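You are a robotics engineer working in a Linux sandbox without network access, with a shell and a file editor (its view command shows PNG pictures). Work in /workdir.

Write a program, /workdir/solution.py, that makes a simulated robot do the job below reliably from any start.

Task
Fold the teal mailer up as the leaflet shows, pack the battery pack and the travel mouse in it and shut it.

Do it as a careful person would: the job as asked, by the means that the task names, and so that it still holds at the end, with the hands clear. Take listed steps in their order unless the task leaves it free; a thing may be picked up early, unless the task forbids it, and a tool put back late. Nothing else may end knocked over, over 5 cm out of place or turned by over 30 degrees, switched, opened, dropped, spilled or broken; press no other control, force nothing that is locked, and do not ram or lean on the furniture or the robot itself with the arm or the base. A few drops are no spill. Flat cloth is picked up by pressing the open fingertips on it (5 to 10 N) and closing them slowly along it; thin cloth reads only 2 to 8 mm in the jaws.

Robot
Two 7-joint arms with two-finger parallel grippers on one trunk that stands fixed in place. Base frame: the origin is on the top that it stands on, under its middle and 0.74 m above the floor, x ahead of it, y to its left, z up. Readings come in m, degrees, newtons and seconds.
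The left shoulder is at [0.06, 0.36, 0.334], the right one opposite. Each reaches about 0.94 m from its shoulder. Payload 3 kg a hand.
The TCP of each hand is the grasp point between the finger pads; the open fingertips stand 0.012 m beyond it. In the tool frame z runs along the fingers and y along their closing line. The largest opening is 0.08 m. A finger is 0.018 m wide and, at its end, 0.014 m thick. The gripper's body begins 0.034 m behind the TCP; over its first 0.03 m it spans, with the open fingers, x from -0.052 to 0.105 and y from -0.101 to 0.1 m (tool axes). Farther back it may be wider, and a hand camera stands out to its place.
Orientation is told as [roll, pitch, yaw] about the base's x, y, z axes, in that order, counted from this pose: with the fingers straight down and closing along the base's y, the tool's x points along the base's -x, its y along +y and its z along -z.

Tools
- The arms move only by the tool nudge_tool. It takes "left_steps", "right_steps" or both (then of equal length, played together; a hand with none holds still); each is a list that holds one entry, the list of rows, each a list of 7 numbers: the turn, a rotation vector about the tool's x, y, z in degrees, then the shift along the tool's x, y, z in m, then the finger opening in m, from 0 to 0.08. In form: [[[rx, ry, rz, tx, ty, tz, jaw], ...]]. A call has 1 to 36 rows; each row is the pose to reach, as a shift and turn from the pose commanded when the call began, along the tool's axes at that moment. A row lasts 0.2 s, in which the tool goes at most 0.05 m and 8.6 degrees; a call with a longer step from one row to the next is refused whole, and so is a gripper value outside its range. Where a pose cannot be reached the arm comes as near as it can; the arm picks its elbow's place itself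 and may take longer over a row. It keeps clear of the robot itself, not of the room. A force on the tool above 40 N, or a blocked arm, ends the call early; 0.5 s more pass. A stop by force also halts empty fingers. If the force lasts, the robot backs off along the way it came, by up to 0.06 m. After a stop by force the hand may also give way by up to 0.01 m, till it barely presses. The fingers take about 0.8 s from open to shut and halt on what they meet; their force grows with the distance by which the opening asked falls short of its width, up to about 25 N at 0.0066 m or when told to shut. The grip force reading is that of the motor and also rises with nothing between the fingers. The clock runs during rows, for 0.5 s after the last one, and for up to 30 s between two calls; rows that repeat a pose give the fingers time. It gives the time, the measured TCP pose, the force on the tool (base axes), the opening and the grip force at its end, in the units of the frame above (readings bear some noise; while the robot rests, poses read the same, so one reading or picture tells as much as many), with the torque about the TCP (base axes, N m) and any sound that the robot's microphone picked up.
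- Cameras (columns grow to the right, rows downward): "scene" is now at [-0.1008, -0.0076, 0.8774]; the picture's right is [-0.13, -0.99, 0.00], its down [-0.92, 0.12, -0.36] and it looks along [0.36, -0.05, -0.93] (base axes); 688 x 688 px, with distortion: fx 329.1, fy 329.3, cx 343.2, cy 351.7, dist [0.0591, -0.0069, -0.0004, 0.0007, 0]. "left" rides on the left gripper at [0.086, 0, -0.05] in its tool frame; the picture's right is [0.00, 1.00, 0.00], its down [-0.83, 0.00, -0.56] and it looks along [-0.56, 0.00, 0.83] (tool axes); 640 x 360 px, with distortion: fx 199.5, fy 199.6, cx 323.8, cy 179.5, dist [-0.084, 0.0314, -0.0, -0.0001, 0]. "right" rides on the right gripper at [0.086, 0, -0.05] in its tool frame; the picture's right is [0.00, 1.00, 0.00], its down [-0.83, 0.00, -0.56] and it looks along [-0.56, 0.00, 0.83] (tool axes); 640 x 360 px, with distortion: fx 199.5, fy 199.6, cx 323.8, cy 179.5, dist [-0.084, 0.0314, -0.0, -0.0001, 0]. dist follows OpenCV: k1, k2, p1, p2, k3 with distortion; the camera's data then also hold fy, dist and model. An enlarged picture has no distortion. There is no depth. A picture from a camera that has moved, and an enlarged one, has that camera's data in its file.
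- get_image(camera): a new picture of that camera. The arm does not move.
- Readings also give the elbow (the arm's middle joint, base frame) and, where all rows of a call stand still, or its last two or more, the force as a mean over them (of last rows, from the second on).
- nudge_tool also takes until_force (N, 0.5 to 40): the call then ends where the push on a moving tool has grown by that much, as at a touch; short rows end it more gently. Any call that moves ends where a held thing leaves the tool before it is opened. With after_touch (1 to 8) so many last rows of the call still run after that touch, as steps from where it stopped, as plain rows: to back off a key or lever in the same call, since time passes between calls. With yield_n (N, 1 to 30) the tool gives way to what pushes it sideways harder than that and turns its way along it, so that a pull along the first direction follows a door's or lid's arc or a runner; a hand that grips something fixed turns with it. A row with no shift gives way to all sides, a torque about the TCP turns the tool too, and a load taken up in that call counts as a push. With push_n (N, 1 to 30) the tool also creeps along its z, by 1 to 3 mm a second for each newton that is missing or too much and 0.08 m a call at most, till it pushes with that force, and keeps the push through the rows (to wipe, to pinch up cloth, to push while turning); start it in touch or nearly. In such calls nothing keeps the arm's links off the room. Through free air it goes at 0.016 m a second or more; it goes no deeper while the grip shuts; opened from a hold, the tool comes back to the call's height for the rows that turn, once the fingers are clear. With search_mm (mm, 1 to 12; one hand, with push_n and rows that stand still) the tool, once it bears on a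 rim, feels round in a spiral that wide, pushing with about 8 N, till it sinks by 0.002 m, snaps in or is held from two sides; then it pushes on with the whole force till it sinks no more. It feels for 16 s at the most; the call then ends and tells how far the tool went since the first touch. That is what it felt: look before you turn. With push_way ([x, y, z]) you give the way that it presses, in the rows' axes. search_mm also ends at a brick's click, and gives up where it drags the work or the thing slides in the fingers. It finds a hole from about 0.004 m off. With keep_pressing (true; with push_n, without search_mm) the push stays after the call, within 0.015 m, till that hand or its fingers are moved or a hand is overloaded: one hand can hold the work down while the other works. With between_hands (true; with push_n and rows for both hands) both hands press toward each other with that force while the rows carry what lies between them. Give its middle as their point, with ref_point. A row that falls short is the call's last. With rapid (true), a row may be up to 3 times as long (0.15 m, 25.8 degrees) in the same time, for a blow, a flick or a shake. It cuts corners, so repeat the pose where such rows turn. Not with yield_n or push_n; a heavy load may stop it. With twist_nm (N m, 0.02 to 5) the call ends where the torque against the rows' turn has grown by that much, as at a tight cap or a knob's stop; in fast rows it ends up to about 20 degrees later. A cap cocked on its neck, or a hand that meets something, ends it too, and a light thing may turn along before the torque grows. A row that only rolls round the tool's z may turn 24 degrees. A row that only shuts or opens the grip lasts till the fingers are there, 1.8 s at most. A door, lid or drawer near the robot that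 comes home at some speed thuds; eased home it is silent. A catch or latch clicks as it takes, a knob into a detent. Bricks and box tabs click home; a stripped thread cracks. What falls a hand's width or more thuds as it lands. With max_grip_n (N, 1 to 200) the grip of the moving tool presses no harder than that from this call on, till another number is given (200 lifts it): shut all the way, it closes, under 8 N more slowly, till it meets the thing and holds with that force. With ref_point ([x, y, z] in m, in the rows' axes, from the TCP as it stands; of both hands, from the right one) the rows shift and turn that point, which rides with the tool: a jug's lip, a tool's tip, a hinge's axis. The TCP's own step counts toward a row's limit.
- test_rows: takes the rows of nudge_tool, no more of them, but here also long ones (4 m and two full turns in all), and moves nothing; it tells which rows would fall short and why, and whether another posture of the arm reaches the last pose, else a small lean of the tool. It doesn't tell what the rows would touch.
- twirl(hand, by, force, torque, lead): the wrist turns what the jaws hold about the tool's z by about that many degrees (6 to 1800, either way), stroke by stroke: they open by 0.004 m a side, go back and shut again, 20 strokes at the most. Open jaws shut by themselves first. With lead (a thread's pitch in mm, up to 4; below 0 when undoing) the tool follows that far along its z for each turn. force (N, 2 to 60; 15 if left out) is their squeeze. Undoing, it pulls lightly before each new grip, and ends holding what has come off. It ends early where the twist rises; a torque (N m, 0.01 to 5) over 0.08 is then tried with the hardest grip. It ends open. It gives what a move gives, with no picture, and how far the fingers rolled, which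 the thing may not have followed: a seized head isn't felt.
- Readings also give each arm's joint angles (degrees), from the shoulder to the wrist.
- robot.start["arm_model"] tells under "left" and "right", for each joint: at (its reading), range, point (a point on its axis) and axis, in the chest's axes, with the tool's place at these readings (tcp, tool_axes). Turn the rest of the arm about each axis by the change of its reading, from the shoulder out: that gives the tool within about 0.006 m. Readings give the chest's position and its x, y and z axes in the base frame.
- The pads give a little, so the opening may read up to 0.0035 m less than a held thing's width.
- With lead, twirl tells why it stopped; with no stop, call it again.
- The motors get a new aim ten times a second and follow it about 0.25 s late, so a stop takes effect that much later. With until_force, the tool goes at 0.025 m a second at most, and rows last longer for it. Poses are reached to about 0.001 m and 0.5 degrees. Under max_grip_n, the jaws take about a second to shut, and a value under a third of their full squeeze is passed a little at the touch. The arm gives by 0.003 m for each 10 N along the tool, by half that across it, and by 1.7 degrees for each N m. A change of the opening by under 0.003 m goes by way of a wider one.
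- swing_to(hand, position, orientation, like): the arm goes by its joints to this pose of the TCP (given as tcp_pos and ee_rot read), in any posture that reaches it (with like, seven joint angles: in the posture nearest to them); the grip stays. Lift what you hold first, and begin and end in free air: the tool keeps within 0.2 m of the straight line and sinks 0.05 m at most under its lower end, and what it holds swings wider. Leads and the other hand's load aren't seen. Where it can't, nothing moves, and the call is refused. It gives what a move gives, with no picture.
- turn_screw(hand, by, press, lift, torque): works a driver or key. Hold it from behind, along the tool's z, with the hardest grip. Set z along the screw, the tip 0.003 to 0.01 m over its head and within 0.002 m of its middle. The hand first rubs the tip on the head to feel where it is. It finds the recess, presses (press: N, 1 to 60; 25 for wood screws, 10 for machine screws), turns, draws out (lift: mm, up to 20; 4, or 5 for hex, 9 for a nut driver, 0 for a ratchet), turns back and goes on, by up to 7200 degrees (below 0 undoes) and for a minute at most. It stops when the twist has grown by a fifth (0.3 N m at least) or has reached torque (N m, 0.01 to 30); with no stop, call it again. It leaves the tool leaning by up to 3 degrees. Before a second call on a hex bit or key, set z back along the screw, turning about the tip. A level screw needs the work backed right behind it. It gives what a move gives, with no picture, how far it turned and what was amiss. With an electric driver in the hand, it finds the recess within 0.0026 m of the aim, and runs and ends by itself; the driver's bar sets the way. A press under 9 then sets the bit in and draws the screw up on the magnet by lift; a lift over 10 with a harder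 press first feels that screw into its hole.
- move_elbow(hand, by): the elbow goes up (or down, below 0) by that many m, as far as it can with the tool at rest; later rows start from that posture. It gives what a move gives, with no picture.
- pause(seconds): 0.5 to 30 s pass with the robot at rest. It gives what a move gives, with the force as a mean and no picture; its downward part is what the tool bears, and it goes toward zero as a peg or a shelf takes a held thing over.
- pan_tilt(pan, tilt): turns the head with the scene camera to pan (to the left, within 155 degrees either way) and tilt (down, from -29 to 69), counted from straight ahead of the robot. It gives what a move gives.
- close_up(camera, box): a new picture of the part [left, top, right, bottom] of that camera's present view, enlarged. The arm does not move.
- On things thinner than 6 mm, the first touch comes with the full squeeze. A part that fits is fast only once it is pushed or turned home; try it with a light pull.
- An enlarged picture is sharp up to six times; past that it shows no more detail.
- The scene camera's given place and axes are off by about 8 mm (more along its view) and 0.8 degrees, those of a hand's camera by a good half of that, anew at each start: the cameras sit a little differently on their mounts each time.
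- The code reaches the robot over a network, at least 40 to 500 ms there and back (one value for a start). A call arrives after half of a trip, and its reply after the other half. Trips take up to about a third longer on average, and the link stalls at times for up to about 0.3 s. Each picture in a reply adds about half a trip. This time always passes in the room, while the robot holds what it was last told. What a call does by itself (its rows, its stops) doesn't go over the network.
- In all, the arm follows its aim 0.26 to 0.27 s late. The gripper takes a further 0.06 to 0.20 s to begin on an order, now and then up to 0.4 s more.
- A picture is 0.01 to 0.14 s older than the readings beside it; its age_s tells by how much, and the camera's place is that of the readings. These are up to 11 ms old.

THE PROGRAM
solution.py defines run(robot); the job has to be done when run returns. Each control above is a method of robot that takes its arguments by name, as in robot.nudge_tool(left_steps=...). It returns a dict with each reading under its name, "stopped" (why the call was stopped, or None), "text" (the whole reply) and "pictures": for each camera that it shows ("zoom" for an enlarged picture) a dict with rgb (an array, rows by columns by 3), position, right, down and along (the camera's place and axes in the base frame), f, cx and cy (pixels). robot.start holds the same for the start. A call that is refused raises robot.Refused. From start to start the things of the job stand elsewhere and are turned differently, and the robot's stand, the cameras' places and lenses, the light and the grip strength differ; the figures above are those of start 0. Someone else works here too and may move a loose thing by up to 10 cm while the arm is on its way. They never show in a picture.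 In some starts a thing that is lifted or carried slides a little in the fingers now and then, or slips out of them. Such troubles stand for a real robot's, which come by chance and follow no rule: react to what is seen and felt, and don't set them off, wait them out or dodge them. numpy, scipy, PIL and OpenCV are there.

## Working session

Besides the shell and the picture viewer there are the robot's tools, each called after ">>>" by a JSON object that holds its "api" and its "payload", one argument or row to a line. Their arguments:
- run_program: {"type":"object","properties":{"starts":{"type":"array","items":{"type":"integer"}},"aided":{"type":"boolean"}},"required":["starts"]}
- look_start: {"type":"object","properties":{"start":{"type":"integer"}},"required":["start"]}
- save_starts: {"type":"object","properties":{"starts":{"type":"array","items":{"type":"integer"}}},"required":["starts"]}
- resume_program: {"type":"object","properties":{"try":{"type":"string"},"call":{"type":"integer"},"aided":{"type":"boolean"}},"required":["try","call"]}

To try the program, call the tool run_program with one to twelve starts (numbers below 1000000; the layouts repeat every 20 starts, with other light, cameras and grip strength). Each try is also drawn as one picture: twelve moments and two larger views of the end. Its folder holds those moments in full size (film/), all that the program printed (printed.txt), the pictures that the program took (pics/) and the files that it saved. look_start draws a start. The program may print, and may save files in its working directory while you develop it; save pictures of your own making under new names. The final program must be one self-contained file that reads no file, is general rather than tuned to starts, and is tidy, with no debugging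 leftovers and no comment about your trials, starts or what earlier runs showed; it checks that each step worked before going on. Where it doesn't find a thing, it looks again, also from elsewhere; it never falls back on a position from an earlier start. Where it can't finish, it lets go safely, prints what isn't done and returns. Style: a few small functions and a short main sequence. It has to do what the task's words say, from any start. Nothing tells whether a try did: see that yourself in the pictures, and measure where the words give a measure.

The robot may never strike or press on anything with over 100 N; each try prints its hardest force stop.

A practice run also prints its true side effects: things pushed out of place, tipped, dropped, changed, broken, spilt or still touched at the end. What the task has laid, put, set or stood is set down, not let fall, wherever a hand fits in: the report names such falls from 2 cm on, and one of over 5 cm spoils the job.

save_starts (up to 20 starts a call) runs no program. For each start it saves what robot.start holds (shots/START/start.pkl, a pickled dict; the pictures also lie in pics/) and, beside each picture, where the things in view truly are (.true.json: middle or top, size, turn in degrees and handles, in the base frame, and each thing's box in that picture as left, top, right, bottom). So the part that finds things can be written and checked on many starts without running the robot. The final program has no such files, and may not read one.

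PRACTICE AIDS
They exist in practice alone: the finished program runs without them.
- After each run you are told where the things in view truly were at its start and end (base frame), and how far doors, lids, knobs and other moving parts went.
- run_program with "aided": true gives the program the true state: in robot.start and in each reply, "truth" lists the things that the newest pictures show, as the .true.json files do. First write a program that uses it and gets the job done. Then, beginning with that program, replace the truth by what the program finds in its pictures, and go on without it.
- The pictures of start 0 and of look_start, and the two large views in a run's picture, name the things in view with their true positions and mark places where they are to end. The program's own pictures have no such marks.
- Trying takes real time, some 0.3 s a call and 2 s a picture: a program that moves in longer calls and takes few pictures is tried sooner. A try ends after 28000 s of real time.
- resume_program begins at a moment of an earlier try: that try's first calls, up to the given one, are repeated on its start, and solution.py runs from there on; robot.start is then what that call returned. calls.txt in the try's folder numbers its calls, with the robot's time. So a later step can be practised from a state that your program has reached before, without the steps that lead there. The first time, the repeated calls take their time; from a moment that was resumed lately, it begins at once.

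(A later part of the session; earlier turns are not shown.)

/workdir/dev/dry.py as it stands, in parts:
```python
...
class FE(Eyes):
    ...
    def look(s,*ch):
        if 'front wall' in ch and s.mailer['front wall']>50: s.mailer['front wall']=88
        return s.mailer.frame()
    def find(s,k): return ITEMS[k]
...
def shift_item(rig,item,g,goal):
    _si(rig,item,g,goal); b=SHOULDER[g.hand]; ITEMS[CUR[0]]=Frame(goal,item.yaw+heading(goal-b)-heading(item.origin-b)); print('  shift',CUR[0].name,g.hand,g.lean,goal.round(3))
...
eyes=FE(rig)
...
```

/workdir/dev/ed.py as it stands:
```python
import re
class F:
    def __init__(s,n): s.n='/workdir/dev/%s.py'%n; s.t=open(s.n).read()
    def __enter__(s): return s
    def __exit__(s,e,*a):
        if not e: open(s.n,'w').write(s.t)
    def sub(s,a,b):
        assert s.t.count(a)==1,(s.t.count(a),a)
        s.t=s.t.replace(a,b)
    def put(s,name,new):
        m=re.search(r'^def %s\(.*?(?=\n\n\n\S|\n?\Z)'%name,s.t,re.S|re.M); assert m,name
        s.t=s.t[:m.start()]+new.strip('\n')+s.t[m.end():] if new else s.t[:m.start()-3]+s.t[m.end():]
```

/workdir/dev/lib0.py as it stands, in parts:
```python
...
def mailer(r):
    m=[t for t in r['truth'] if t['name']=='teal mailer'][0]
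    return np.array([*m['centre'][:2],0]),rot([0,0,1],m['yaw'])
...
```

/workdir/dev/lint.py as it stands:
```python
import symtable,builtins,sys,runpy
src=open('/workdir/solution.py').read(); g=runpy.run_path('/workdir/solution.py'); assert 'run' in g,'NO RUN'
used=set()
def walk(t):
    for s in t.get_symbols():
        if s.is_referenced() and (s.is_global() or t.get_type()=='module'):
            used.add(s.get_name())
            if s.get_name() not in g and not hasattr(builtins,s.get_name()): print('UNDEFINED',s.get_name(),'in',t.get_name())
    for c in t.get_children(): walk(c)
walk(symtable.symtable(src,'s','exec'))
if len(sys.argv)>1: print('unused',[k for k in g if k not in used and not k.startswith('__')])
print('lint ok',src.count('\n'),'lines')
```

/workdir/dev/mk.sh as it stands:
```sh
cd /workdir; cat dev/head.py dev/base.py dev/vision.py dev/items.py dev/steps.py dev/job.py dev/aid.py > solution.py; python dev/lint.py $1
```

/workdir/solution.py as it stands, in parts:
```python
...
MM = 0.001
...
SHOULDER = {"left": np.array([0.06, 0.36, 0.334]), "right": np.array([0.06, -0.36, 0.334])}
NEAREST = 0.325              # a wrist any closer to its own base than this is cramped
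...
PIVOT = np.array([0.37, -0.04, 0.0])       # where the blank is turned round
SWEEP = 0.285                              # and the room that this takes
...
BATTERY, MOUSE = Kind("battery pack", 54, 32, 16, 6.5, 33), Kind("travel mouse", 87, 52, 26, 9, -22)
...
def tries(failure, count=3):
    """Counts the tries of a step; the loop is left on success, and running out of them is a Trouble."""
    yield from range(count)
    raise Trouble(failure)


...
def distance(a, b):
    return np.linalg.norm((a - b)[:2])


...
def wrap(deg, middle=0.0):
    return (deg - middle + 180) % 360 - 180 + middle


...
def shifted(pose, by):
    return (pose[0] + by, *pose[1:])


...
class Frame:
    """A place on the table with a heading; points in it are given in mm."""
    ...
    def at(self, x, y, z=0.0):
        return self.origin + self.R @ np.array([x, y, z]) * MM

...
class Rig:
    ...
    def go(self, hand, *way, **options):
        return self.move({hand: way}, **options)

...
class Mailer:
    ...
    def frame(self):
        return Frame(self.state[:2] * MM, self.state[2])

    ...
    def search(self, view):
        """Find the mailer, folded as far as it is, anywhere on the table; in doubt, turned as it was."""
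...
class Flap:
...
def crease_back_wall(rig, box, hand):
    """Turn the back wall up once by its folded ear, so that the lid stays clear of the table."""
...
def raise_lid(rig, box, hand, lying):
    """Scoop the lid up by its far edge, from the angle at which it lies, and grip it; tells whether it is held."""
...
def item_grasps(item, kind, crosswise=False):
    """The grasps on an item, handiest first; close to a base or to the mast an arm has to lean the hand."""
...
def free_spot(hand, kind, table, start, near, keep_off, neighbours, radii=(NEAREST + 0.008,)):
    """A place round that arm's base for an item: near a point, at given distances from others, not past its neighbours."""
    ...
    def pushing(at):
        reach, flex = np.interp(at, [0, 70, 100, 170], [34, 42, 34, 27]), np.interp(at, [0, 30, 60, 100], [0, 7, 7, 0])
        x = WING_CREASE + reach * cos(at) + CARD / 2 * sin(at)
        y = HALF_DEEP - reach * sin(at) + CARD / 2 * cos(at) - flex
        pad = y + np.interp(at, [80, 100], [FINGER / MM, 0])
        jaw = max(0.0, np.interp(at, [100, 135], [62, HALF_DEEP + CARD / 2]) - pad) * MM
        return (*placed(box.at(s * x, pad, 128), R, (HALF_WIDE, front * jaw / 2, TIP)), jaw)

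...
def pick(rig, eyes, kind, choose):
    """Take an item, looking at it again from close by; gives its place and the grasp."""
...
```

```bash
cd /workdir; cat > /tmp/e.py <<'EOF'
import sys; sys.path.insert(0,'/workdir/dev')
from ed import F
with F('steps') as f:
    f.sub("Frame((table.edge - 0.275, -0.02 * side)","Frame((table.edge - 0.28, -0.02 * side)")
    f.sub('''    stops = [Frame(PIVOT, box.yaw - a) for a in np.linspace(0, spin, 30)] if 80 < spin < 280 else []
''','''    if 80 < spin < 280:
        stops = [Frame(PIVOT, box.yaw - a) for a in np.linspace(0, spin, 30)]
    else:
        stops = [Frame(box.origin + (goal.origin - box.origin) * part, box.yaw - wrap(spin) * part) for part in (0.25, 0.5, 0.75)]
''')
    f.sub("rig.go(hand, (np.r_[p[:2], grasp(goal)[0][2]], R), step=0.004)","rig.go(hand, (np.r_[p[:2], grasp(goal)[0][2]], R), step=0.003, until_force=12)")
    f.sub("for at in np.linspace(4, 64, 16)])","for at in np.linspace(4, 72, 18)])")
    f.sub("for at in np.linspace(58, 33, 6)])","for at in np.linspace(65, 35, 7)])")
    f.sub('''    if not rig.go(hand, *[pushing(at) for at in np.linspace(94, 170, 20)], *[pushing(170)] * 3):
        rig.go(hand, *[pushing(170)] * 4)''','''    if not rig.go(hand, *[pushing(at) for at in np.linspace(94, 165, 19)], *[pushing(165)] * 3):
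        rig.go(hand, *[pushing(165)] * 4)''')
    f.sub("np.linspace(160, 100, 7)], shifted(pushing(100), out * 0.1)","np.linspace(156, 98, 7)], shifted(pushing(98), out * 0.1)")
with F('job') as f:
    f.put('clear_work_area','''
def clear_work_area(rig, eyes):
    """Move aside each item that the blank would sweep as it is turned."""
    box, middles = eyes.mailer.frame(), [PIVOT] if eyes.table.free_edge else [PIVOT, X * (eyes.table.edge - 0.26)]
    for kind, second in ((BATTERY, MOUSE), (MOUSE, BATTERY)):
        reach = SWEEP + kind.length * MM / 2
        keep_off = [*((middle, reach) for middle in middles), (box.at(-180, 0), 0.1), (box.at(180, 0), 0.1)]
        for attempt in tries(f"the {kind.name} could not be moved aside", 4):
            place = eyes.find(kind).origin
            if min(distance(place, middle) for middle in middles) > reach - 0.02 * (attempt > 0):
                break
            neighbours = [eyes.find(second).origin]
            item, grasp = pick(rig, eyes, kind, lambda item: item_grasps(item, kind))
            radii = NEAREST + 0.008, np.clip(distance(item.origin, SHOULDER[grasp.hand]), 0.28, 0.315)
            goal = free_spot(grasp.hand, kind, eyes.table, item.origin, item.origin, keep_off, neighbours, radii)
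            shift_item(rig, item, grasp, goal)
''')
    f.sub('''        if not eyes.table.free_edge and eyes.mailer["back wall"] < 18:
            crease_back_wall(rig, box, "left")
            eyes.mailer["back wall"] = 29
            box = eyes.look("back wall")
        if raise_lid(rig, box, "left", eyes.mailer["back wall"]):''','''        if not eyes.table.free_edge and eyes.mailer["back wall"] < 12:
            crease_back_wall(rig, box, "left")
            eyes.mailer["back wall"] = 20
            box = eyes.look("back wall")
        clear = eyes.table.free_edge or eyes.mailer["back wall"] >= 12
        if clear and raise_lid(rig, box, "left", eyes.mailer["back wall"]):''')
    f.sub('for _ in tries("the back wall could not be raised"):','for _ in tries("the back wall could not be raised", 4):')
EOF
python /tmp/e.py; cat > dev/final.py <<'EOF'
"""Builds the tidy program: no overlay, no logging lines."""
import re,sys
src=''.join(open('/workdir/dev/%s.py'%f).read() for f in ('head','base','vision','items','steps','job'))
src=''.join(l for l in src.splitlines(True) if not re.match(r'\s*(trace|peek|note)\(',l))
assert not re.search(r'\b(trace|peek|note)\(',src)
compile(src,'solution.py','exec')
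open(sys.argv[1] if len(sys.argv)>1 else '/workdir/solution.py','w').write(src)
EOF
python dev/final.py; python dev/lint.py u; awk 'length>135' solution.py | wc -l; sh dev/mk.sh; for k in 6 14; do python dev/dry.py dev/d7.py $k | grep "shift\|carry\|back_wall" | cut -c1-170; done; cat dev/d5.py | head -30
```

```text
unused ['run']
lint ok 1609 lines
0
lint ok 1738 lines
  shift travel mouse right 36 [ 0.392 -0.383  0.   ]
shift_item      leaflet 43 mast 88 t  29 n12 | r err0 q4<159 q5 -0..70 q6 46..54 q7 -132..36 ey0.36 gap146
carry           leaflet 188 mast 88 t 129 n49 | r err0 q4<166 q5 -5..-0 q6 6..9 q7 -59..-40 ey0.24 gap1000
carry           leaflet 188 mast 77 t 249 n85 | r err0 q4<161 q5 -0..18 q6 8..10 q7 -62..2 ey0.23 gap1000
carry           leaflet 137 mast 88 t 349 n124 | r err0 q4<159 q5 -0..-0 q6 9..19 q7 13..19 ey0.22 gap113
crease_back_wallleaflet 84 mast 83 t 380 n138 | l err0 q4<169 q5 -0..2 q6 -9..78 q7 1..4 ey0.32 gap75
pin_back_wall   leaflet 183 mast 69 t 416 n154 | l err0 q4<162 q5 37..53 q6 39..48 q7 -123..-108 ey0.41 | r err0 q4<170 q5 -80..-16 q6 11..17 q7 -59..-6 ey0.29 gap20
carry           leaflet 129 mast 226 t 511 n194 | l err0 q4<170 q5 -23..-12 q6 4..14 q7 20..50 ey0.31 gap1000
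  shift battery pack right 20 [ 0.364 -0.495  0.   ]
shift_item      leaflet 86 mast 293 t 634 n245 | r err0 q4<169 q5 -0..22 q6 23..46 q7 -132..11 ey0.44 gap1000
  shift travel mouse left 28 [0.391 0.325 0.   ]
shift_item      leaflet 60 mast 184 t  24 n11 | l err0 q4<168 q5 -35..0 q6 31..46 q7 -132..-5 ey0.36 gap1000
carry           leaflet 188 mast 70 t 146 n55 | r err0 q4<166 q5 -9..-0 q6 6..9 q7 -57..-21 ey0.24 gap1000
carry           leaflet 188 mast 77 t 266 n91 | r err0 q4<161 q5 -0..18 q6 8..10 q7 -62..2 ey0.23 gap1000
carry           leaflet 137 mast 88 t 366 n130 | r err0 q4<159 q5 -0..-0 q6 9..19 q7 13..19 ey0.22 gap113
crease_back_wallleaflet 84 mast 83 t 397 n144 | l err0 q4<169 q5 -0..2 q6 -9..78 q7 1..4 ey0.32 gap75
pin_back_wall   leaflet 183 mast 69 t 433 n160 | l err0 q4<162 q5 37..53 q6 39..48 q7 -123..-108 ey0.41 | r err0 q4<170 q5 -80..-16 q6 11..17 q7 -59..-6 ey0.29 gap20
carry           leaflet 129 mast 226 t 528 n200 | l err0 q4<170 q5 -23..-12 q6 4..14 q7 20..50 ey0.31 gap1000
  shift battery pack right 16 [ 0.364 -0.225  0.   ]
shift_item      leaflet 107 mast 293 t 651 n251 | r err0 q4<170 q5 -9..-0 q6 18..46 q7 -132..4 ey0.36 gap1000
eyes.table=FT(.428); eyes.mailer.put(Frame((.213,-.109),78)); ITEMS.update({BATTERY:Frame((.313,.149),-175),MOUSE:Frame((.255,-.48),186)})
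rig.stand_by(*HANDS)
for name,stage in STAGES[1:]:
    stage(rig,eyes); m.report(name[:10])
give_up(rig)
```

```bash
cd /workdir; sed -i 's/np.linspace(4, 72, 18)\])/np.linspace(4, 70, 17)])/; s/np.linspace(65, 35, 7)\])/np.linspace(64, 34, 7)])/' dev/steps.py; sh dev/mk.sh; python dev/dry.py dev/d5.py | cut -c1-190
```

```text
lint ok 1738 lines
  shift battery pack left 0 [0.386 0.291 0.   ]
clearing t t  24 n11 | l err0 q4<169 q5 0..6 q6 -2..46 q7 -132..45 ey0.36 | r err0 q4<159 q5 -0..-0 q6 46..46 q7 -132..-132 ey0.36 gap1000
the front  t 140 n42 | l err0 q4<161 q5 0..45 q6 3..67 q7 -132..39 ey0.36 | r err0 q4<167 q5 -8..45 q6 -16..89 q7 -132..111 ey0.36 gap22
the ears   t 253 n83 | l err0 q4<168 q5 -45..3 q6 3..47 q7 -133..-6 ey0.40 | r err0 q4<168 q5 -45..14 q6 3..47 q7 -133..4 ey0.40 gap14
the back w t 422 n153 | l err0 q4<156 q5 -5..49 q6 9..89 q7 -124..35 ey0.36 | r err0 q4<168 q5 -87..0 q6 -2..51 q7 -132..7 ey0.45 gap6
the right  t 535 n200 | l err0 q4<169 q5 -5..29 q6 4..50 q7 -132..43 ey0.41 | r err0 q4<170 q5 -32..99 q6 5..56 q7 -132..68 ey0.48 gap8
packing th t 558 n209 | l err0 q4<171 q5 -21..5 q6 -1..46 q7 -132..68 ey0.36 gap170
  shift travel mouse right 24 [ 0.364 -0.225  0.   ]
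packing th t 600 n227 | r err0 q4<171 q5 -37..14 q6 -1..46 q7 -132..52 ey0.43 gap173
the left w t 644 n241 | l err0 q4<159 q5 0..104 q6 46..66 q7 -132..27 ey0.36 | r err0 q4<163 q5 -74..-0 q6 8..46 q7 -132..33 ey0.36 gap73
the tuck a t 704 n262 | l err0 q4<163 q5 -74..0 q6 8..46 q7 -132..33 ey0.36 | r err0 q4<164 q5 -0..163 q6 7..74 q7 -132..62 ey0.55 gap22
shutting t t 772 n282 | l err0 q4<161 q5 0..107 q6 46..78 q7 -132..7 ey0.36 | r err0 q4<159 q5 -37..18 q6 13..72 q7 -132..-1 ey0.36 gap38
```

>>> {"api": "run_program", "payload": {
  "starts": [53,44,55,58,41,40,43,45,51,56,46,54],
  "aided": true
}}

```text
start 53: the program ran to its end; ended at 954 s after 472 calls; force stops 2, the hardest at 40 N; side effects: none; picture: runs/080_start53/film.png
truly, at the start (base frame, m): teal mailer middle [0.331, -0.098, 0.002], turned 126.0 degrees; battery pack middle [0.352, 0.16, 0.008], turned 147.0 degrees; teal mailer inside top [0.328, -0.1, 0.003], turned 126.0 degrees; travel mouse middle [0.305, -0.48, 0.013], turned 96.0 degrees; teal mailer left inner wall middle [0.44, -0.248, 0.002], turned to 0.0 degrees (shut 90.0, open 0.0); teal mailer left wall top middle [0.421, -0.222, 0.002], turned to 0.0 degrees (shut 90.0, open 0.0); teal mailer left back ear middle [0.33, -0.236, 0.002], turned to 0.0 degrees (shut 90.0, open 0.0); teal mailer left outer wall middle [0.402, -0.195, 0.002], turned to -0.0 degrees (shut 90.0, open 0.0); teal mailer left lid wing middle [0.256, -0.277, 0.002], turned to 0.0 degrees (shut 90.0, open 0.0); teal mailer left front ear middle [0.463, -0.139, 0.002], turned to -0.0 degrees (shut 90.0, open 0.0); teal mailer front wall middle [0.398, -0.049, 0.002], turned to 0.0 degrees (shut 90.0, open 0.0); teal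 mailer back wall middle [0.264, -0.147, 0.002], turned to -0.0 degrees (shut 90.0, open 0.0); teal mailer lid middle [0.197, -0.195, 0.002], turned to -0.0 degrees (shut 90.0, open 0.0); teal mailer right front ear middle [0.332, 0.04, 0.002], turned to -0.0 degrees (shut 90.0, open 0.0)
truly, at the end (base frame, m): teal mailer middle [0.398, 0.005, 0.002], turned -89.0 degrees; teal mailer left wall top middle [0.396, 0.093, 0.061], turned to 88.7 degrees (shut 90.0, open 0.0); teal mailer right wall top middle [0.399, -0.082, 0.061], turned to 89.0 degrees (shut 90.0, open 0.0); teal mailer left outer wall middle [0.396, 0.097, 0.031], turned to 89.5 degrees (shut 90.0, open 0.0); teal mailer left inner wall middle [0.396, 0.089, 0.032], turned to 90.6 degrees (shut 90.0, open 0.0); teal mailer left lid wing middle [0.4, 0.083, 0.037], turned to 94.4 degrees (shut 90.0, open 0.0); teal mailer right outer wall middle [0.399, -0.086, 0.031], turned to 89.5 degrees (shut 90.0, open 0.0); teal mailer right inner wall middle [0.399, -0.078, 0.032], turned to 90.3 degrees (shut 90.0, open 0.0); teal mailer right lid wing middle [0.403, -0.071, 0.037], turned to 97.7 degrees (shut 90.0, open 0.0); teal mailer lid middle [0.401, 0.006, 0.058], turned to 94.4 degrees (shut 90.0, open 0.0); teal mailer back wall middle [0.453, 0.006, 0.031], turned to 88.1 degrees (shut 90.0, open 0.0); teal mailer tuck flap middle [0.348, 0.005, 0.03], turned to 84.9 degrees (shut 90.0, open 0.0); teal mailer front wall middle [0.344, 0.005, 0.031], turned to 90.9 degrees (shut 90.0, open 0.0)
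truly, parts that move: teal mailer left inner wall turns from 90 (shut) to 0 (open) degrees: 0 at the start, 0 to 106 on the way, 90.6 at the end; teal mailer left wall top turns from 90 (shut) to 0 (open) degrees: 0 at the start, -0.2 to 98.3 on the way, 88.7 at the end; teal mailer left back ear turns from 90 (shut) to 0 (open) degrees: 0 at the start, 0 to 164.9 on the way, 89.7 at the end; teal mailer left outer wall turns from 90 (shut) to 0 (open) degrees: -0 at the start, -0.1 to 90.4 on the way, 89.5 at the end; teal mailer left lid wing turns from 90 (shut) to 0 (open) degrees: 0 at the start, 0 to 165.8 on the way, 94.4 at the end; teal mailer left front ear turns from 90 (shut) to 0 (open) degrees: -0 at the start, -20.7 to 163.2 on the way, 89.5 at the end; teal mailer front wall turns from 90 (shut) to 0 (open) degrees: 0 at the start, 0 to 145.5 on the way, 90.9 at the end; teal mailer back wall turns from 90 (shut) to 0 (open) degrees: -0 at the start, -0.2 to 92.6 on the way, 88.1 at the end
The mailer is folded, packed and shut.

start 44: the program ran to its end; ended at 903 s after 453 calls; force stops 0; side effects: none; picture: runs/080_start44/film.png
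truly, at the start (base frame, m): teal mailer middle [0.32, -0.143, 0.002], turned 96.0 degrees; battery pack middle [0.199, 0.056, 0.008], turned -109.0 degrees; teal mailer inside top [0.316, -0.144, 0.003], turned 96.0 degrees; travel mouse middle [0.255, -0.48, 0.013], turned 96.0 degrees; blue test lead middle [0.04, -0.887, 0.003]; blue test plug middle [-0.058, -0.845, 0.006], turned 90.0 degrees; red trackball ball middle [0.077, -0.593, 0.024], turned 173.0 degrees; small white dish middle [0.077, -0.593, 0.01], turned 173.0 degrees; blue test plug middle [-0.058, -0.929, 0.006], turned 90.0 degrees; teal mailer front wall middle [0.403, -0.135, 0.002], turned to 0.0 degrees (shut 90.0, open 0.0); teal mailer right front ear middle [0.391, -0.025, 0.002], turned to -0.0 degrees (shut 90.0, open 0.0); white test plug middle [-0.058, -0.977, 0.006], turned 90.0 degrees; white test lead middle [0.04, -1.019, 0.003]; teal mailer left front ear middle [0.413, -0.246, 0.002], turned to -0.0 degrees (shut 90.0, open 0.0); teal mailer right outer wall middle [0.308, -0.023, 0.002], turned to -0.0 degrees (shut 90.0, open 0.0); teal mailer right wall top middle [0.305, 0.009, 0.002], turned to 0.0 degrees (shut 90.0, open 0.0)
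truly, at the end (base frame, m): teal mailer middle [0.357, -0.002, 0.002], turned -89.0 degrees; teal mailer right wall top middle [0.358, -0.089, 0.061], turned to 87.6 degrees (shut 90.0, open 0.0); teal mailer left wall top middle [0.356, 0.086, 0.061], turned to 86.5 degrees (shut 90.0, open 0.0); teal mailer right outer wall middle [0.358, -0.093, 0.031], turned to 89.5 degrees (shut 90.0, open 0.0); teal mailer left outer wall middle [0.356, 0.089, 0.031], turned to 89.5 degrees (shut 90.0, open 0.0); teal mailer right inner wall middle [0.358, -0.086, 0.032], turned to 91.7 degrees (shut 90.0, open 0.0); teal mailer right lid wing middle [0.36, -0.078, 0.037], turned to 98.2 degrees (shut 90.0, open 0.0); teal mailer left inner wall middle [0.356, 0.082, 0.032], turned to 92.8 degrees (shut 90.0, open 0.0); teal mailer left lid wing middle [0.358, 0.076, 0.037], turned to 95.7 degrees (shut 90.0, open 0.0); teal mailer lid middle [0.358, -0.002, 0.058], turned to 92.4 degrees (shut 90.0, open 0.0); teal mailer back wall middle [0.411, -0.001, 0.031], turned to 90.1 degrees (shut 90.0, open 0.0); teal mailer tuck flap middle [0.306, -0.002, 0.03], turned to 87.1 degrees (shut 90.0, open 0.0); teal mailer front wall middle [0.303, -0.002, 0.031], turned to 90.4 degrees (shut 90.0, open 0.0)
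truly, parts that move: teal mailer front wall turns from 90 (shut) to 0 (open) degrees: 0 at the start, 0 to 145 on the way, 90.4 at the end; teal mailer right front ear turns from 90 (shut) to 0 (open) degrees: -0 at the start, -19.6 to 162.9 on the way, 89.5 at the end; teal mailer left front ear turns from 90 (shut) to 0 (open) degrees: -0 at the start, -19.6 to 164.6 on the way, 89.5 at the end; teal mailer right outer wall turns from 90 (shut) to 0 (open) degrees: -0 at the start, -0.4 to 90.5 on the way, 89.5 at the end; teal mailer right wall top turns from 90 (shut) to 0 (open) degrees: 0 at the start, -0.5 to 90.1 on the way, 87.6 at the end; teal mailer right inner wall turns from 90 (shut) to 0 (open) degrees: 0 at the start, 0 to 110.8 on the way, 91.7 at the end; teal mailer left inner wall turns from 90 (shut) to 0 (open) degrees: 0 at the start, 0 to 113.4 on the way, 92.8 at the end; teal mailer left wall top turns from 90 (shut) to 0 (open) degrees: 0 at the start, -0.2 to 89.2 on the way, 86.5 at the end
The mailer is folded, packed and shut.

start 55: the program ran to its end; ended at 119 s after 64 calls; force stops 0; side effects: none; picture: runs/080_start55/film.png
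truly, at the start (base frame, m): teal mailer middle [0.3, 0.21, 0.002], turned 75.0 degrees; battery pack middle [0.312, 0.546, 0.008], turned 105.0 degrees; teal mailer inside top [0.296, 0.211, 0.003], turned 75.0 degrees; travel mouse middle [0.164, -0.145, 0.013], turned -160.0 degrees; teal mailer right inner wall middle [0.347, 0.39, 0.002], turned to 0.0 degrees (shut 90.0, open 0.0); teal mailer right wall top middle [0.339, 0.358, 0.002], turned to 0.0 degrees (shut 90.0, open 0.0); teal mailer right outer wall middle [0.331, 0.327, 0.002], turned to -0.0 degrees (shut 90.0, open 0.0); teal mailer right front ear middle [0.408, 0.297, 0.002], turned to -0.0 degrees (shut 90.0, open 0.0); teal mailer front wall middle [0.38, 0.189, 0.002], turned to 0.0 degrees (shut 90.0, open 0.0); teal mailer left front ear middle [0.351, 0.082, 0.002], turned to -0.0 degrees (shut 90.0, open 0.0); teal mailer right back ear middle [0.249, 0.339, 0.002], turned to 0.0 degrees (shut 90.0, open 0.0); teal mailer right lid wing middle [0.165, 0.35, 0.002], turned to 0.0 degrees (shut 90.0, open 0.0); teal mailer left outer wall middle [0.269, 0.094, 0.002], turned to -0.0 degrees (shut 90.0, open 0.0); teal mailer left wall top middle [0.261, 0.062, 0.002], turned to 0.0 degrees (shut 90.0, open 0.0); teal mailer left inner wall middle [0.252, 0.031, 0.002], turned to 0.0 degrees (shut 90.0, open 0.0); teal mailer back wall middle [0.219, 0.231, 0.002], turned to -0.0 degrees (shut 90.0, open 0.0)
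truly, at the end (base frame, m): teal mailer middle [0.3, 0.21, 0.002], turned 75.0 degrees; battery pack middle [0.312, 0.546, 0.008], turned 105.0 degrees; teal mailer inside top [0.296, 0.211, 0.003], turned 75.0 degrees; travel mouse middle [0.393, -0.375, 0.013], turned 134.0 degrees; teal mailer right front ear middle [0.408, 0.297, 0.002], turned to -0.0 degrees (shut 90.0, open 0.0); teal mailer right wall top middle [0.339, 0.358, 0.002], turned to 0.0 degrees (shut 90.0, open 0.0); teal mailer right inner wall middle [0.347, 0.39, 0.002], turned to 0.0 degrees (shut 90.0, open 0.0); teal mailer right outer wall middle [0.331, 0.327, 0.002], turned to -0.0 degrees (shut 90.0, open 0.0); teal mailer front wall middle [0.38, 0.189, 0.002], turned to 0.0 degrees (shut 90.0, open 0.0); teal mailer right back ear middle [0.249, 0.339, 0.002], turned to 0.0 degrees (shut 90.0, open 0.0); teal mailer back wall middle [0.219, 0.231, 0.002], turned to -0.0 degrees (shut 90.0, open 0.0); teal mailer right lid wing middle [0.165, 0.35, 0.002], turned to 0.0 degrees (shut 90.0, open 0.0); teal mailer left front ear middle [0.351, 0.082, 0.002], turned to -0.0 degrees (shut 90.0, open 0.0); teal mailer left outer wall middle [0.269, 0.094, 0.002], turned to -0.0 degrees (shut 90.0, open 0.0); teal mailer lid middle [0.14, 0.252, 0.002], turned to -0.0 degrees (shut 90.0, open 0.0); teal mailer left back ear middle [0.192, 0.124, 0.002], turned to 0.0 degrees (shut 90.0, open 0.0)
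truly, parts that move: teal mailer right inner wall turns from 90 (shut) to 0 (open) degrees: 0 at the start, 0 to 0 on the way, 0 at the end; teal mailer right wall top turns from 90 (shut) to 0 (open) degrees: 0 at the start, 0 to 0 on the way, 0 at the end; teal mailer right outer wall turns from 90 (shut) to 0 (open) degrees: -0 at the start, -0 to -0 on the way, -0 at the end; teal mailer right front ear turns from 90 (shut) to 0 (open) degrees: -0 at the start, -0 to -0 on the way, -0 at the end; teal mailer front wall turns from 90 (shut) to 0 (open) degrees: 0 at the start, 0 to 0 on the way, 0 at the end; teal mailer left front ear turns from 90 (shut) to 0 (open) degrees: -0 at the start, -0 to -0 on the way, -0 at the end; teal mailer right back ear turns from 90 (shut) to 0 (open) degrees: 0 at the start, 0 to 0 on the way, 0 at the end; teal mailer right lid wing turns from 90 (shut) to 0 (open) degrees: 0 at the start, 0 to 0 on the way, 0 at the end
Stopped: the travel mouse was not found. Not done: clearing the work area, the front wall, the ears, the back wall and the left side, the right side, packing the battery pack, packing the travel mouse, the left wing, the tuck and the right wing, shutting the lid.

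start 58: the program ran to its end; ended at 881 s after 413 calls; force stops 0; side effects: none; picture: runs/080_start58/film.png
truly, at the start (base frame, m): teal mailer middle [0.28, -0.054, 0.002], turned 87.0 degrees; battery pack middle [0.104, 0.174, 0.008], turned -4.0 degrees; teal mailer inside top [0.276, -0.054, 0.003], turned 87.0 degrees; travel mouse middle [0.305, -0.38, 0.013], turned 96.0 degrees; teal mailer right front ear middle [0.368, 0.053, 0.002], turned to -0.0 degrees (shut 90.0, open 0.0); teal mailer left front ear middle [0.356, -0.169, 0.002], turned to -0.0 degrees (shut 90.0, open 0.0); teal mailer front wall middle [0.363, -0.058, 0.002], turned to 0.0 degrees (shut 90.0, open 0.0); teal mailer left inner wall middle [0.27, -0.239, 0.002], turned to 0.0 degrees (shut 90.0, open 0.0); teal mailer left wall top middle [0.272, -0.207, 0.002], turned to 0.0 degrees (shut 90.0, open 0.0); teal mailer left outer wall middle [0.274, -0.174, 0.002], turned to -0.0 degrees (shut 90.0, open 0.0); teal mailer right outer wall middle [0.286, 0.066, 0.002], turned to -0.0 degrees (shut 90.0, open 0.0); teal mailer right wall top middle [0.288, 0.099, 0.002], turned to 0.0 degrees (shut 90.0, open 0.0); teal mailer right inner wall middle [0.29, 0.131, 0.002], turned to 0.0 degrees (shut 90.0, open 0.0)
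truly, at the end (base frame, m): teal mailer middle [0.741, -0.162, -0.657], turned -146.0 degrees; battery pack middle [0.401, -0.032, 0.008], turned 180.0 degrees; teal mailer inside top [0.739, -0.159, -0.655], turned -146.0 degrees; travel mouse middle [0.403, 0.023, 0.013], turned 89.0 degrees; red trackball ball middle [0.133, -0.527, 0.024], turned -153.0 degrees; small white dish middle [0.133, -0.527, 0.01], turned -153.0 degrees
truly, parts that move: teal mailer right front ear turns from 90 (shut) to 0 (open) degrees: -0 at the start, -18.8 to 162.3 on the way, 89.4 at the end; teal mailer left front ear turns from 90 (shut) to 0 (open) degrees: -0 at the start, -18.8 to 164.6 on the way, 89.4 at the end; teal mailer front wall turns from 90 (shut) to 0 (open) degrees: 0 at the start, 0 to 144.7 on the way, 85.9 at the end; teal mailer left inner wall turns from 90 (shut) to 0 (open) degrees: 0 at the start, 0 to 106.1 on the way, 91.2 at the end; teal mailer left wall top turns from 90 (shut) to 0 (open) degrees: 0 at the start, -0.2 to 98.3 on the way, 88.1 at the end; teal mailer left outer wall turns from 90 (shut) to 0 (open) degrees: -0 at the start, -0 to 90.5 on the way, 89.5 at the end; teal mailer right outer wall turns from 90 (shut) to 0 (open) degrees: -0 at the start, -0 to 90.5 on the way, 89.5 at the end; teal mailer right wall top turns from 90 (shut) to 0 (open) degrees: 0 at the start, -0.4 to 91.2 on the way, 88.8 at the end
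The mailer is folded, packed and shut.

start 41: the program ran to its end; ended at 937 s after 452 calls; force stops 0; side effects: none; picture: runs/080_start41/film.png
truly, at the start (base frame, m): teal mailer middle [0.37, -0.121, 0.002], turned 101.0 degrees; battery pack middle [0.143, 0.017, 0.008], turned 26.0 degrees; teal mailer inside top [0.366, -0.122, 0.003], turned 101.0 degrees; travel mouse middle [0.305, -0.48, 0.013], turned 96.0 degrees; teal mailer front wall middle [0.452, -0.105, 0.002], turned to 0.0 degrees (shut 90.0, open 0.0); teal mailer right front ear middle [0.429, 0.004, 0.002], turned to -0.0 degrees (shut 90.0, open 0.0); teal mailer left front ear middle [0.473, -0.214, 0.002], turned to -0.0 degrees (shut 90.0, open 0.0); teal mailer left inner wall middle [0.406, -0.303, 0.002], turned to 0.0 degrees (shut 90.0, open 0.0); teal mailer left wall top middle [0.4, -0.272, 0.002], turned to 0.0 degrees (shut 90.0, open 0.0); teal mailer right outer wall middle [0.347, -0.003, 0.002], turned to -0.0 degrees (shut 90.0, open 0.0); teal mailer left outer wall middle [0.394, -0.239, 0.002], turned to -0.0 degrees (shut 90.0, open 0.0); teal mailer right wall top middle [0.34, 0.029, 0.002], turned to 0.0 degrees (shut 90.0, open 0.0); teal mailer left back ear middle [0.311, -0.246, 0.002], turned to 0.0 degrees (shut 90.0, open 0.0); teal mailer right inner wall middle [0.334, 0.061, 0.002], turned to 0.0 degrees (shut 90.0, open 0.0); teal mailer left lid wing middle [0.227, -0.253, 0.002], turned to 0.0 degrees (shut 90.0, open 0.0); teal mailer back wall middle [0.288, -0.137, 0.002], turned to -0.0 degrees (shut 90.0, open 0.0)
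truly, at the end (base frame, m): teal mailer middle [0.395, -0.001, 0.002], turned -91.0 degrees; teal mailer right wall top middle [0.394, -0.089, 0.061], turned to 88.1 degrees (shut 90.0, open 0.0); teal mailer left wall top middle [0.396, 0.087, 0.061], turned to 88.7 degrees (shut 90.0, open 0.0); teal mailer right outer wall middle [0.394, -0.092, 0.031], turned to 89.5 degrees (shut 90.0, open 0.0); teal mailer left outer wall middle [0.396, 0.09, 0.031], turned to 89.5 degrees (shut 90.0, open 0.0); teal mailer right inner wall middle [0.394, -0.085, 0.032], turned to 91.2 degrees (shut 90.0, open 0.0); teal mailer left inner wall middle [0.396, 0.083, 0.032], turned to 90.6 degrees (shut 90.0, open 0.0); teal mailer right lid wing middle [0.395, -0.079, 0.037], turned to 94.9 degrees (shut 90.0, open 0.0); teal mailer left lid wing middle [0.397, 0.077, 0.037], turned to 94.4 degrees (shut 90.0, open 0.0); teal mailer lid middle [0.396, -0.001, 0.058], turned to 91.6 degrees (shut 90.0, open 0.0); teal mailer back wall middle [0.449, -0.002, 0.031], turned to 90.9 degrees (shut 90.0, open 0.0); teal mailer tuck flap middle [0.344, 0.0, 0.03], turned to 87.9 degrees (shut 90.0, open 0.0); teal mailer front wall middle [0.341, 0.0, 0.031], turned to 89.6 degrees (shut 90.0, open 0.0); red trackball ball middle [0.137, -0.592, 0.024], turned 148.0 degrees; small white dish middle [0.137, -0.592, 0.01], turned 148.0 degrees
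truly, parts that move: teal mailer front wall turns from 90 (shut) to 0 (open) degrees: 0 at the start, 0 to 145.8 on the way, 89.6 at the end; teal mailer right front ear turns from 90 (shut) to 0 (open) degrees: -0 at the start, -21.7 to 164.8 on the way, 89.5 at the end; teal mailer left front ear turns from 90 (shut) to 0 (open) degrees: -0 at the start, -21.7 to 162.4 on the way, 89.5 at the end; teal mailer left inner wall turns from 90 (shut) to 0 (open) degrees: 0 at the start, 0 to 109.3 on the way, 90.6 at the end; teal mailer left wall top turns from 90 (shut) to 0 (open) degrees: 0 at the start, -0.2 to 98.3 on the way, 88.7 at the end; teal mailer right outer wall turns from 90 (shut) to 0 (open) degrees: -0 at the start, -0.1 to 90.5 on the way, 89.5 at the end; teal mailer left outer wall turns from 90 (shut) to 0 (open) degrees: -0 at the start, -0 to 90.5 on the way, 89.5 at the end; teal mailer right wall top turns from 90 (shut) to 0 (open) degrees: 0 at the start, -0.4 to 90.6 on the way, 88.1 at the end
The mailer is folded, packed and shut.

start 40: the program ran to its end; ended at 158 s after 79 calls; force stops 0; side effects: none; picture: runs/080_start40/film.png
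truly, at the start (base frame, m): teal mailer middle [0.306, -0.037, 0.002], turned 110.0 degrees; battery pack middle [0.272, 0.32, 0.008], turned -108.0 degrees; teal mailer inside top [0.302, -0.038, 0.003], turned 110.0 degrees; travel mouse middle [0.305, -0.38, 0.013], turned 96.0 degrees; teal mailer right front ear middle [0.346, 0.095, 0.002], turned to -0.0 degrees (shut 90.0, open 0.0); teal mailer front wall middle [0.384, -0.009, 0.002], turned to 0.0 degrees (shut 90.0, open 0.0); teal mailer left inner wall middle [0.369, -0.212, 0.002], turned to 0.0 degrees (shut 90.0, open 0.0); teal mailer left front ear middle [0.421, -0.114, 0.002], turned to -0.0 degrees (shut 90.0, open 0.0); teal mailer left wall top middle [0.358, -0.181, 0.002], turned to 0.0 degrees (shut 90.0, open 0.0); teal mailer right outer wall middle [0.265, 0.076, 0.002], turned to -0.0 degrees (shut 90.0, open 0.0); teal mailer right wall top middle [0.254, 0.107, 0.002], turned to 0.0 degrees (shut 90.0, open 0.0); teal mailer right inner wall middle [0.243, 0.138, 0.002], turned to 0.0 degrees (shut 90.0, open 0.0); teal mailer left outer wall middle [0.347, -0.15, 0.002], turned to -0.0 degrees (shut 90.0, open 0.0); teal mailer left back ear middle [0.267, -0.169, 0.002], turned to 0.0 degrees (shut 90.0, open 0.0)
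truly, at the end (base frame, m): teal mailer middle [0.431, -0.013, 0.002], turned 113.0 degrees; battery pack middle [0.272, 0.32, 0.008], turned -108.0 degrees; teal mailer inside top [0.427, -0.015, 0.003], turned 113.0 degrees; travel mouse middle [0.305, -0.38, 0.013], turned 96.0 degrees; teal mailer left inner wall middle [0.504, -0.184, 0.002], turned to 0.1 degrees (shut 90.0, open 0.0); teal mailer left back ear middle [0.399, -0.148, 0.002], turned to 1.0 degrees (shut 90.0, open 0.0); teal mailer right inner wall middle [0.357, 0.157, 0.002], turned to 0.2 degrees (shut 90.0, open 0.0); teal mailer left lid wing middle [0.318, -0.172, 0.002], turned to 0.1 degrees (shut 90.0, open 0.0); teal mailer left wall top middle [0.491, -0.154, 0.002], turned to -0.0 degrees (shut 90.0, open 0.0); teal mailer right wall top middle [0.37, 0.127, 0.002], turned to 0.0 degrees (shut 90.0, open 0.0); teal mailer right front ear middle [0.462, 0.121, 0.004], turned to -0.3 degrees (shut 90.0, open 0.0); teal mailer left outer wall middle [0.478, -0.124, 0.002], turned to 0.1 degrees (shut 90.0, open 0.0); teal mailer right outer wall middle [0.383, 0.097, 0.002], turned to 0.2 degrees (shut 90.0, open 0.0); red trackball ball middle [0.153, -0.482, 0.024], turned 154.0 degrees; teal mailer left front ear middle [0.55, -0.083, 0.004], turned to -0.2 degrees (shut 90.0, open 0.0); teal mailer lid middle [0.279, -0.079, 0.002], turned to -0.1 degrees (shut 90.0, open 0.0)
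truly, parts that move: teal mailer right front ear turns from 90 (shut) to 0 (open) degrees: -0 at the start, -0.3 to -0 on the way, -0.3 at the end; teal mailer front wall turns from 90 (shut) to 0 (open) degrees: 0 at the start, 0 to 21.4 on the way, 5.7 at the end; teal mailer left inner wall turns from 90 (shut) to 0 (open) degrees: 0 at the start, 0 to 0.1 on the way, 0.1 at the end; teal mailer left front ear turns from 90 (shut) to 0 (open) degrees: -0 at the start, -0.2 to -0 on the way, -0.2 at the end; teal mailer left wall top turns from 90 (shut) to 0 (open) degrees: 0 at the start, -0.1 to 0.1 on the way, -0 at the end; teal mailer right outer wall turns from 90 (shut) to 0 (open) degrees: -0 at the start, -0 to 0.7 on the way, 0.2 at the end; teal mailer right wall top turns from 90 (shut) to 0 (open) degrees: 0 at the start, -0.1 to 0.4 on the way, 0 at the end; teal mailer right inner wall turns from 90 (shut) to 0 (open) degrees: 0 at the start, 0 to 0.4 on the way, 0.2 at the end
Stopped: the front wall could not be gripped. Not done: the front wall, the ears, the back wall and the left side, the right side, packing the battery pack, packing the travel mouse, the left wing, the tuck and the right wing, shutting the lid.

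start 43: the program ran to its end; ended at 1013 s after 479 calls; force stops 0; side effects: none; picture: runs/080_start43/film.png
truly, at the start (base frame, m): teal mailer middle [0.29, -0.15, 0.002], turned 68.0 degrees; battery pack middle [0.174, 0.094, 0.008], turned 115.0 degrees; teal mailer inside top [0.286, -0.148, 0.003], turned 68.0 degrees; travel mouse middle [0.305, -0.48, 0.013], turned 96.0 degrees; teal mailer right front ear middle [0.407, -0.078, 0.002], turned to -0.0 degrees (shut 90.0, open 0.0); teal mailer right inner wall middle [0.359, 0.022, 0.002], turned to 0.0 degrees (shut 90.0, open 0.0); teal mailer right wall top middle [0.347, -0.008, 0.002], turned to 0.0 degrees (shut 90.0, open 0.0); teal mailer left front ear middle [0.324, -0.284, 0.002], turned to -0.0 degrees (shut 90.0, open 0.0); teal mailer right outer wall middle [0.335, -0.038, 0.002], turned to -0.0 degrees (shut 90.0, open 0.0); teal mailer left inner wall middle [0.22, -0.322, 0.002], turned to 0.0 degrees (shut 90.0, open 0.0); teal mailer left wall top middle [0.232, -0.292, 0.002], turned to 0.0 degrees (shut 90.0, open 0.0); teal mailer front wall middle [0.367, -0.181, 0.002], turned to 0.0 degrees (shut 90.0, open 0.0); teal mailer left outer wall middle [0.245, -0.262, 0.002], turned to -0.0 degrees (shut 90.0, open 0.0); teal mailer right back ear middle [0.255, -0.016, 0.002], turned to 0.0 degrees (shut 90.0, open 0.0)
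truly, at the end (base frame, m): teal mailer middle [0.394, 0.001, 0.002], turned -91.0 degrees; teal mailer left wall top middle [0.396, 0.089, 0.061], turned to 89.2 degrees (shut 90.0, open 0.0); teal mailer right wall top middle [0.392, -0.087, 0.061], turned to 88.6 degrees (shut 90.0, open 0.0); teal mailer left outer wall middle [0.396, 0.092, 0.031], turned to 89.5 degrees (shut 90.0, open 0.0); teal mailer right outer wall middle [0.392, -0.09, 0.031], turned to 89.5 degrees (shut 90.0, open 0.0); teal mailer left inner wall middle [0.396, 0.085, 0.032], turned to 90.1 degrees (shut 90.0, open 0.0); teal mailer left lid wing middle [0.403, 0.079, 0.037], turned to 94.0 degrees (shut 90.0, open 0.0); teal mailer right inner wall middle [0.392, -0.083, 0.032], turned to 90.7 degrees (shut 90.0, open 0.0); teal mailer right lid wing middle [0.399, -0.076, 0.037], turned to 96.4 degrees (shut 90.0, open 0.0); teal mailer lid middle [0.4, 0.001, 0.058], turned to 97.1 degrees (shut 90.0, open 0.0); teal mailer back wall middle [0.45, 0.0, 0.031], turned to 85.3 degrees (shut 90.0, open 0.0); teal mailer tuck flap middle [0.346, 0.002, 0.03], turned to 81.8 degrees (shut 90.0, open 0.0); teal mailer front wall middle [0.34, 0.002, 0.031], turned to 90.8 degrees (shut 90.0, open 0.0); red trackball ball middle [0.151, -0.554, 0.024], turned 175.0 degrees; small white dish middle [0.151, -0.554, 0.01], turned 175.0 degrees
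truly, parts that move: teal mailer right front ear turns from 90 (shut) to 0 (open) degrees: -0 at the start, -21.9 to 166.1 on the way, 89.5 at the end; teal mailer right inner wall turns from 90 (shut) to 0 (open) degrees: 0 at the start, 0 to 111.3 on the way, 90.7 at the end; teal mailer right wall top turns from 90 (shut) to 0 (open) degrees: 0 at the start, -0.5 to 91.4 on the way, 88.6 at the end; teal mailer left front ear turns from 90 (shut) to 0 (open) degrees: -0 at the start, -21.9 to 163.2 on the way, 89.5 at the end; teal mailer right outer wall turns from 90 (shut) to 0 (open) degrees: -0 at the start, -0.1 to 90.5 on the way, 89.5 at the end; teal mailer left inner wall turns from 90 (shut) to 0 (open) degrees: 0 at the start, 0 to 110 on the way, 90.1 at the end; teal mailer left wall top turns from 90 (shut) to 0 (open) degrees: 0 at the start, -0.2 to 98.9 on the way, 89.2 at the end; teal mailer front wall turns from 90 (shut) to 0 (open) degrees: 0 at the start, 0 to 145.9 on the way, 90.8 at the end
The mailer is folded, packed and shut.

start 45: the program ran to its end; ended at 156 s after 88 calls; force stops 0; side effects: none; picture: runs/080_start45/film.png
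truly, at the start (base frame, m): teal mailer middle [0.372, -0.025, 0.002], turned 93.0 degrees; battery pack middle [0.228, 0.159, 0.008], turned 80.0 degrees; teal mailer inside top [0.368, -0.026, 0.003], turned 93.0 degrees; travel mouse middle [0.305, -0.38, 0.013], turned 96.0 degrees; teal mailer left inner wall middle [0.38, -0.211, 0.002], turned to 0.0 degrees (shut 90.0, open 0.0); teal mailer left wall top middle [0.378, -0.179, 0.002], turned to 0.0 degrees (shut 90.0, open 0.0); teal mailer left front ear middle [0.459, -0.133, 0.002], turned to -0.0 degrees (shut 90.0, open 0.0); teal mailer left outer wall middle [0.377, -0.146, 0.002], turned to -0.0 degrees (shut 90.0, open 0.0); teal mailer right front ear middle [0.449, 0.089, 0.002], turned to -0.0 degrees (shut 90.0, open 0.0); teal mailer left back ear middle [0.294, -0.14, 0.002], turned to 0.0 degrees (shut 90.0, open 0.0); teal mailer right inner wall middle [0.363, 0.16, 0.002], turned to 0.0 degrees (shut 90.0, open 0.0); teal mailer front wall middle [0.455, -0.022, 0.002], turned to -0.0 degrees (shut 90.0, open 0.0); teal mailer right wall top middle [0.365, 0.128, 0.002], turned to 0.0 degrees (shut 90.0, open 0.0); teal mailer right outer wall middle [0.366, 0.095, 0.002], turned to -0.0 degrees (shut 90.0, open 0.0); teal mailer left lid wing middle [0.21, -0.134, 0.002], turned to 0.0 degrees (shut 90.0, open 0.0)
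truly, at the end (base frame, m): teal mailer middle [0.429, -0.055, 0.002], turned 87.0 degrees; battery pack middle [0.386, 0.292, 0.008], turned 118.0 degrees; teal mailer inside top [0.425, -0.055, 0.003], turned 87.0 degrees; travel mouse middle [0.305, -0.38, 0.013], turned 96.0 degrees; teal mailer left inner wall middle [0.42, -0.24, 0.002], turned to 0.4 degrees (shut 90.0, open 0.0); teal mailer left wall top middle [0.421, -0.208, 0.002], turned to 0.3 degrees (shut 90.0, open 0.0); teal mailer left outer wall middle [0.423, -0.175, 0.002], turned to 0.3 degrees (shut 90.0, open 0.0); teal mailer left front ear middle [0.505, -0.17, 0.005], turned to -0.5 degrees (shut 90.0, open 0.0); teal mailer left back ear middle [0.342, -0.162, 0.002], turned to 0.3 degrees (shut 90.0, open 0.0); teal mailer right inner wall middle [0.438, 0.13, 0.002], turned to 0.4 degrees (shut 90.0, open 0.0); teal mailer right wall top middle [0.437, 0.098, 0.002], turned to 0.4 degrees (shut 90.0, open 0.0); teal mailer left lid wing middle [0.258, -0.148, 0.002], turned to 0.0 degrees (shut 90.0, open 0.0); teal mailer right outer wall middle [0.435, 0.065, 0.002], turned to 0.1 degrees (shut 90.0, open 0.0); teal mailer right back ear middle [0.353, 0.06, 0.002], turned to 0.4 degrees (shut 90.0, open 0.0); teal mailer front wall middle [0.512, -0.059, 0.005], turned to 7.6 degrees (shut 90.0, open 0.0); teal mailer back wall middle [0.346, -0.051, 0.002], turned to 0.3 degrees (shut 90.0, open 0.0)
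truly, parts that move: teal mailer left inner wall turns from 90 (shut) to 0 (open) degrees: 0 at the start, 0 to 0.4 on the way, 0.4 at the end; teal mailer left wall top turns from 90 (shut) to 0 (open) degrees: 0 at the start, 0 to 0.4 on the way, 0.3 at the end; teal mailer left front ear turns from 90 (shut) to 0 (open) degrees: -0 at the start, -0.5 to -0 on the way, -0.5 at the end; teal mailer left outer wall turns from 90 (shut) to 0 (open) degrees: -0 at the start, -0.1 to 0.3 on the way, 0.3 at the end; teal mailer right front ear turns from 90 (shut) to 0 (open) degrees: -0 at the start, -0.4 to -0 on the way, -0.4 at the end; teal mailer left back ear turns from 90 (shut) to 0 (open) degrees: 0 at the start, 0 to 0.3 on the way, 0.3 at the end; teal mailer right inner wall turns from 90 (shut) to 0 (open) degrees: 0 at the start, 0 to 0.4 on the way, 0.4 at the end; teal mailer front wall turns from 90 (shut) to 0 (open) degrees: -0 at the start, -0 to 24.6 on the way, 7.6 at the end
Stopped: the front wall could not be gripped. Not done: the front wall, the ears, the back wall and the left side, the right side, packing the battery pack, packing the travel mouse, the left wing, the tuck and the right wing, shutting the lid.

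start 51: the program ran to its end; ended at 973 s after 461 calls; force stops 1, the hardest at 40 N; side effects: none; picture: runs/080_start51/film.png
truly, at the start (base frame, m): teal mailer middle [0.266, -0.035, 0.002], turned 61.0 degrees; battery pack middle [0.392, 0.258, 0.008], turned -176.0 degrees; teal mailer inside top [0.262, -0.033, 0.003], turned 61.0 degrees; travel mouse middle [0.287, -0.378, 0.013], turned 95.0 degrees; teal mailer right front ear middle [0.392, 0.022, 0.002], turned to -0.0 degrees (shut 90.0, open 0.0); teal mailer right inner wall middle [0.357, 0.127, 0.002], turned to 0.0 degrees (shut 90.0, open 0.0); teal mailer left front ear middle [0.283, -0.172, 0.002], turned to -0.0 degrees (shut 90.0, open 0.0)
truly, at the end (base frame, m): teal mailer middle [0.398, -0.001, 0.002], turned -90.0 degrees; teal mailer right wall top middle [0.397, -0.089, 0.061], turned to 88.5 degrees (shut 90.0, open 0.0); teal mailer left wall top middle [0.398, 0.087, 0.061], turned to 88.1 degrees (shut 90.0, open 0.0); teal mailer right outer wall middle [0.397, -0.092, 0.031], turned to 89.5 degrees (shut 90.0, open 0.0); teal mailer left outer wall middle [0.398, 0.09, 0.031], turned to 89.5 degrees (shut 90.0, open 0.0); teal mailer right inner wall middle [0.397, -0.085, 0.032], turned to 90.8 degrees (shut 90.0, open 0.0); teal mailer left inner wall middle [0.398, 0.083, 0.032], turned to 91.2 degrees (shut 90.0, open 0.0); teal mailer right lid wing middle [0.399, -0.077, 0.037], turned to 98.8 degrees (shut 90.0, open 0.0); teal mailer left lid wing middle [0.4, 0.077, 0.037], turned to 94.0 degrees (shut 90.0, open 0.0); teal mailer lid middle [0.399, -0.001, 0.058], turned to 92.4 degrees (shut 90.0, open 0.0); teal mailer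 back wall middle [0.452, -0.001, 0.031], turned to 90.1 degrees (shut 90.0, open 0.0); red trackball ball middle [0.114, -0.493, 0.024], turned -147.0 degrees; teal mailer tuck flap middle [0.347, -0.001, 0.03], turned to 87.1 degrees (shut 90.0, open 0.0); teal mailer front wall middle [0.344, -0.001, 0.031], turned to 90.4 degrees (shut 90.0, open 0.0); small white dish middle [0.114, -0.493, 0.01], turned -147.0 degrees
truly, parts that move: teal mailer right front ear turns from 90 (shut) to 0 (open) degrees: -0 at the start, -25.1 to 162.3 on the way, 89.5 at the end; teal mailer right inner wall turns from 90 (shut) to 0 (open) degrees: 0 at the start, 0 to 107.7 on the way, 90.8 at the end; teal mailer left front ear turns from 90 (shut) to 0 (open) degrees: -0 at the start, -25.1 to 163.9 on the way, 89.5 at the end; teal mailer right wall top turns from 90 (shut) to 0 (open) degrees: 0 at the start, -0.3 to 90.6 on the way, 88.5 at the end; teal mailer right outer wall turns from 90 (shut) to 0 (open) degrees: -0 at the start, -0 to 90.6 on the way, 89.5 at the end; teal mailer right back ear turns from 90 (shut) to 0 (open) degrees: 0 at the start, -0.9 to 165.2 on the way, 89.4 at the end; teal mailer right lid wing turns from 90 (shut) to 0 (open) degrees: 0 at the start, 0 to 166.6 on the way, 98.8 at the end; teal mailer front wall turns from 90 (shut) to 0 (open) degrees: 0 at the start, 0 to 147 on the way, 90.4 at the end
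The mailer is folded, packed and shut.

start 56: the program ran to its end; ended at 1142 s after 531 calls; force stops 0; side effects: none; picture: runs/080_start56/film.png
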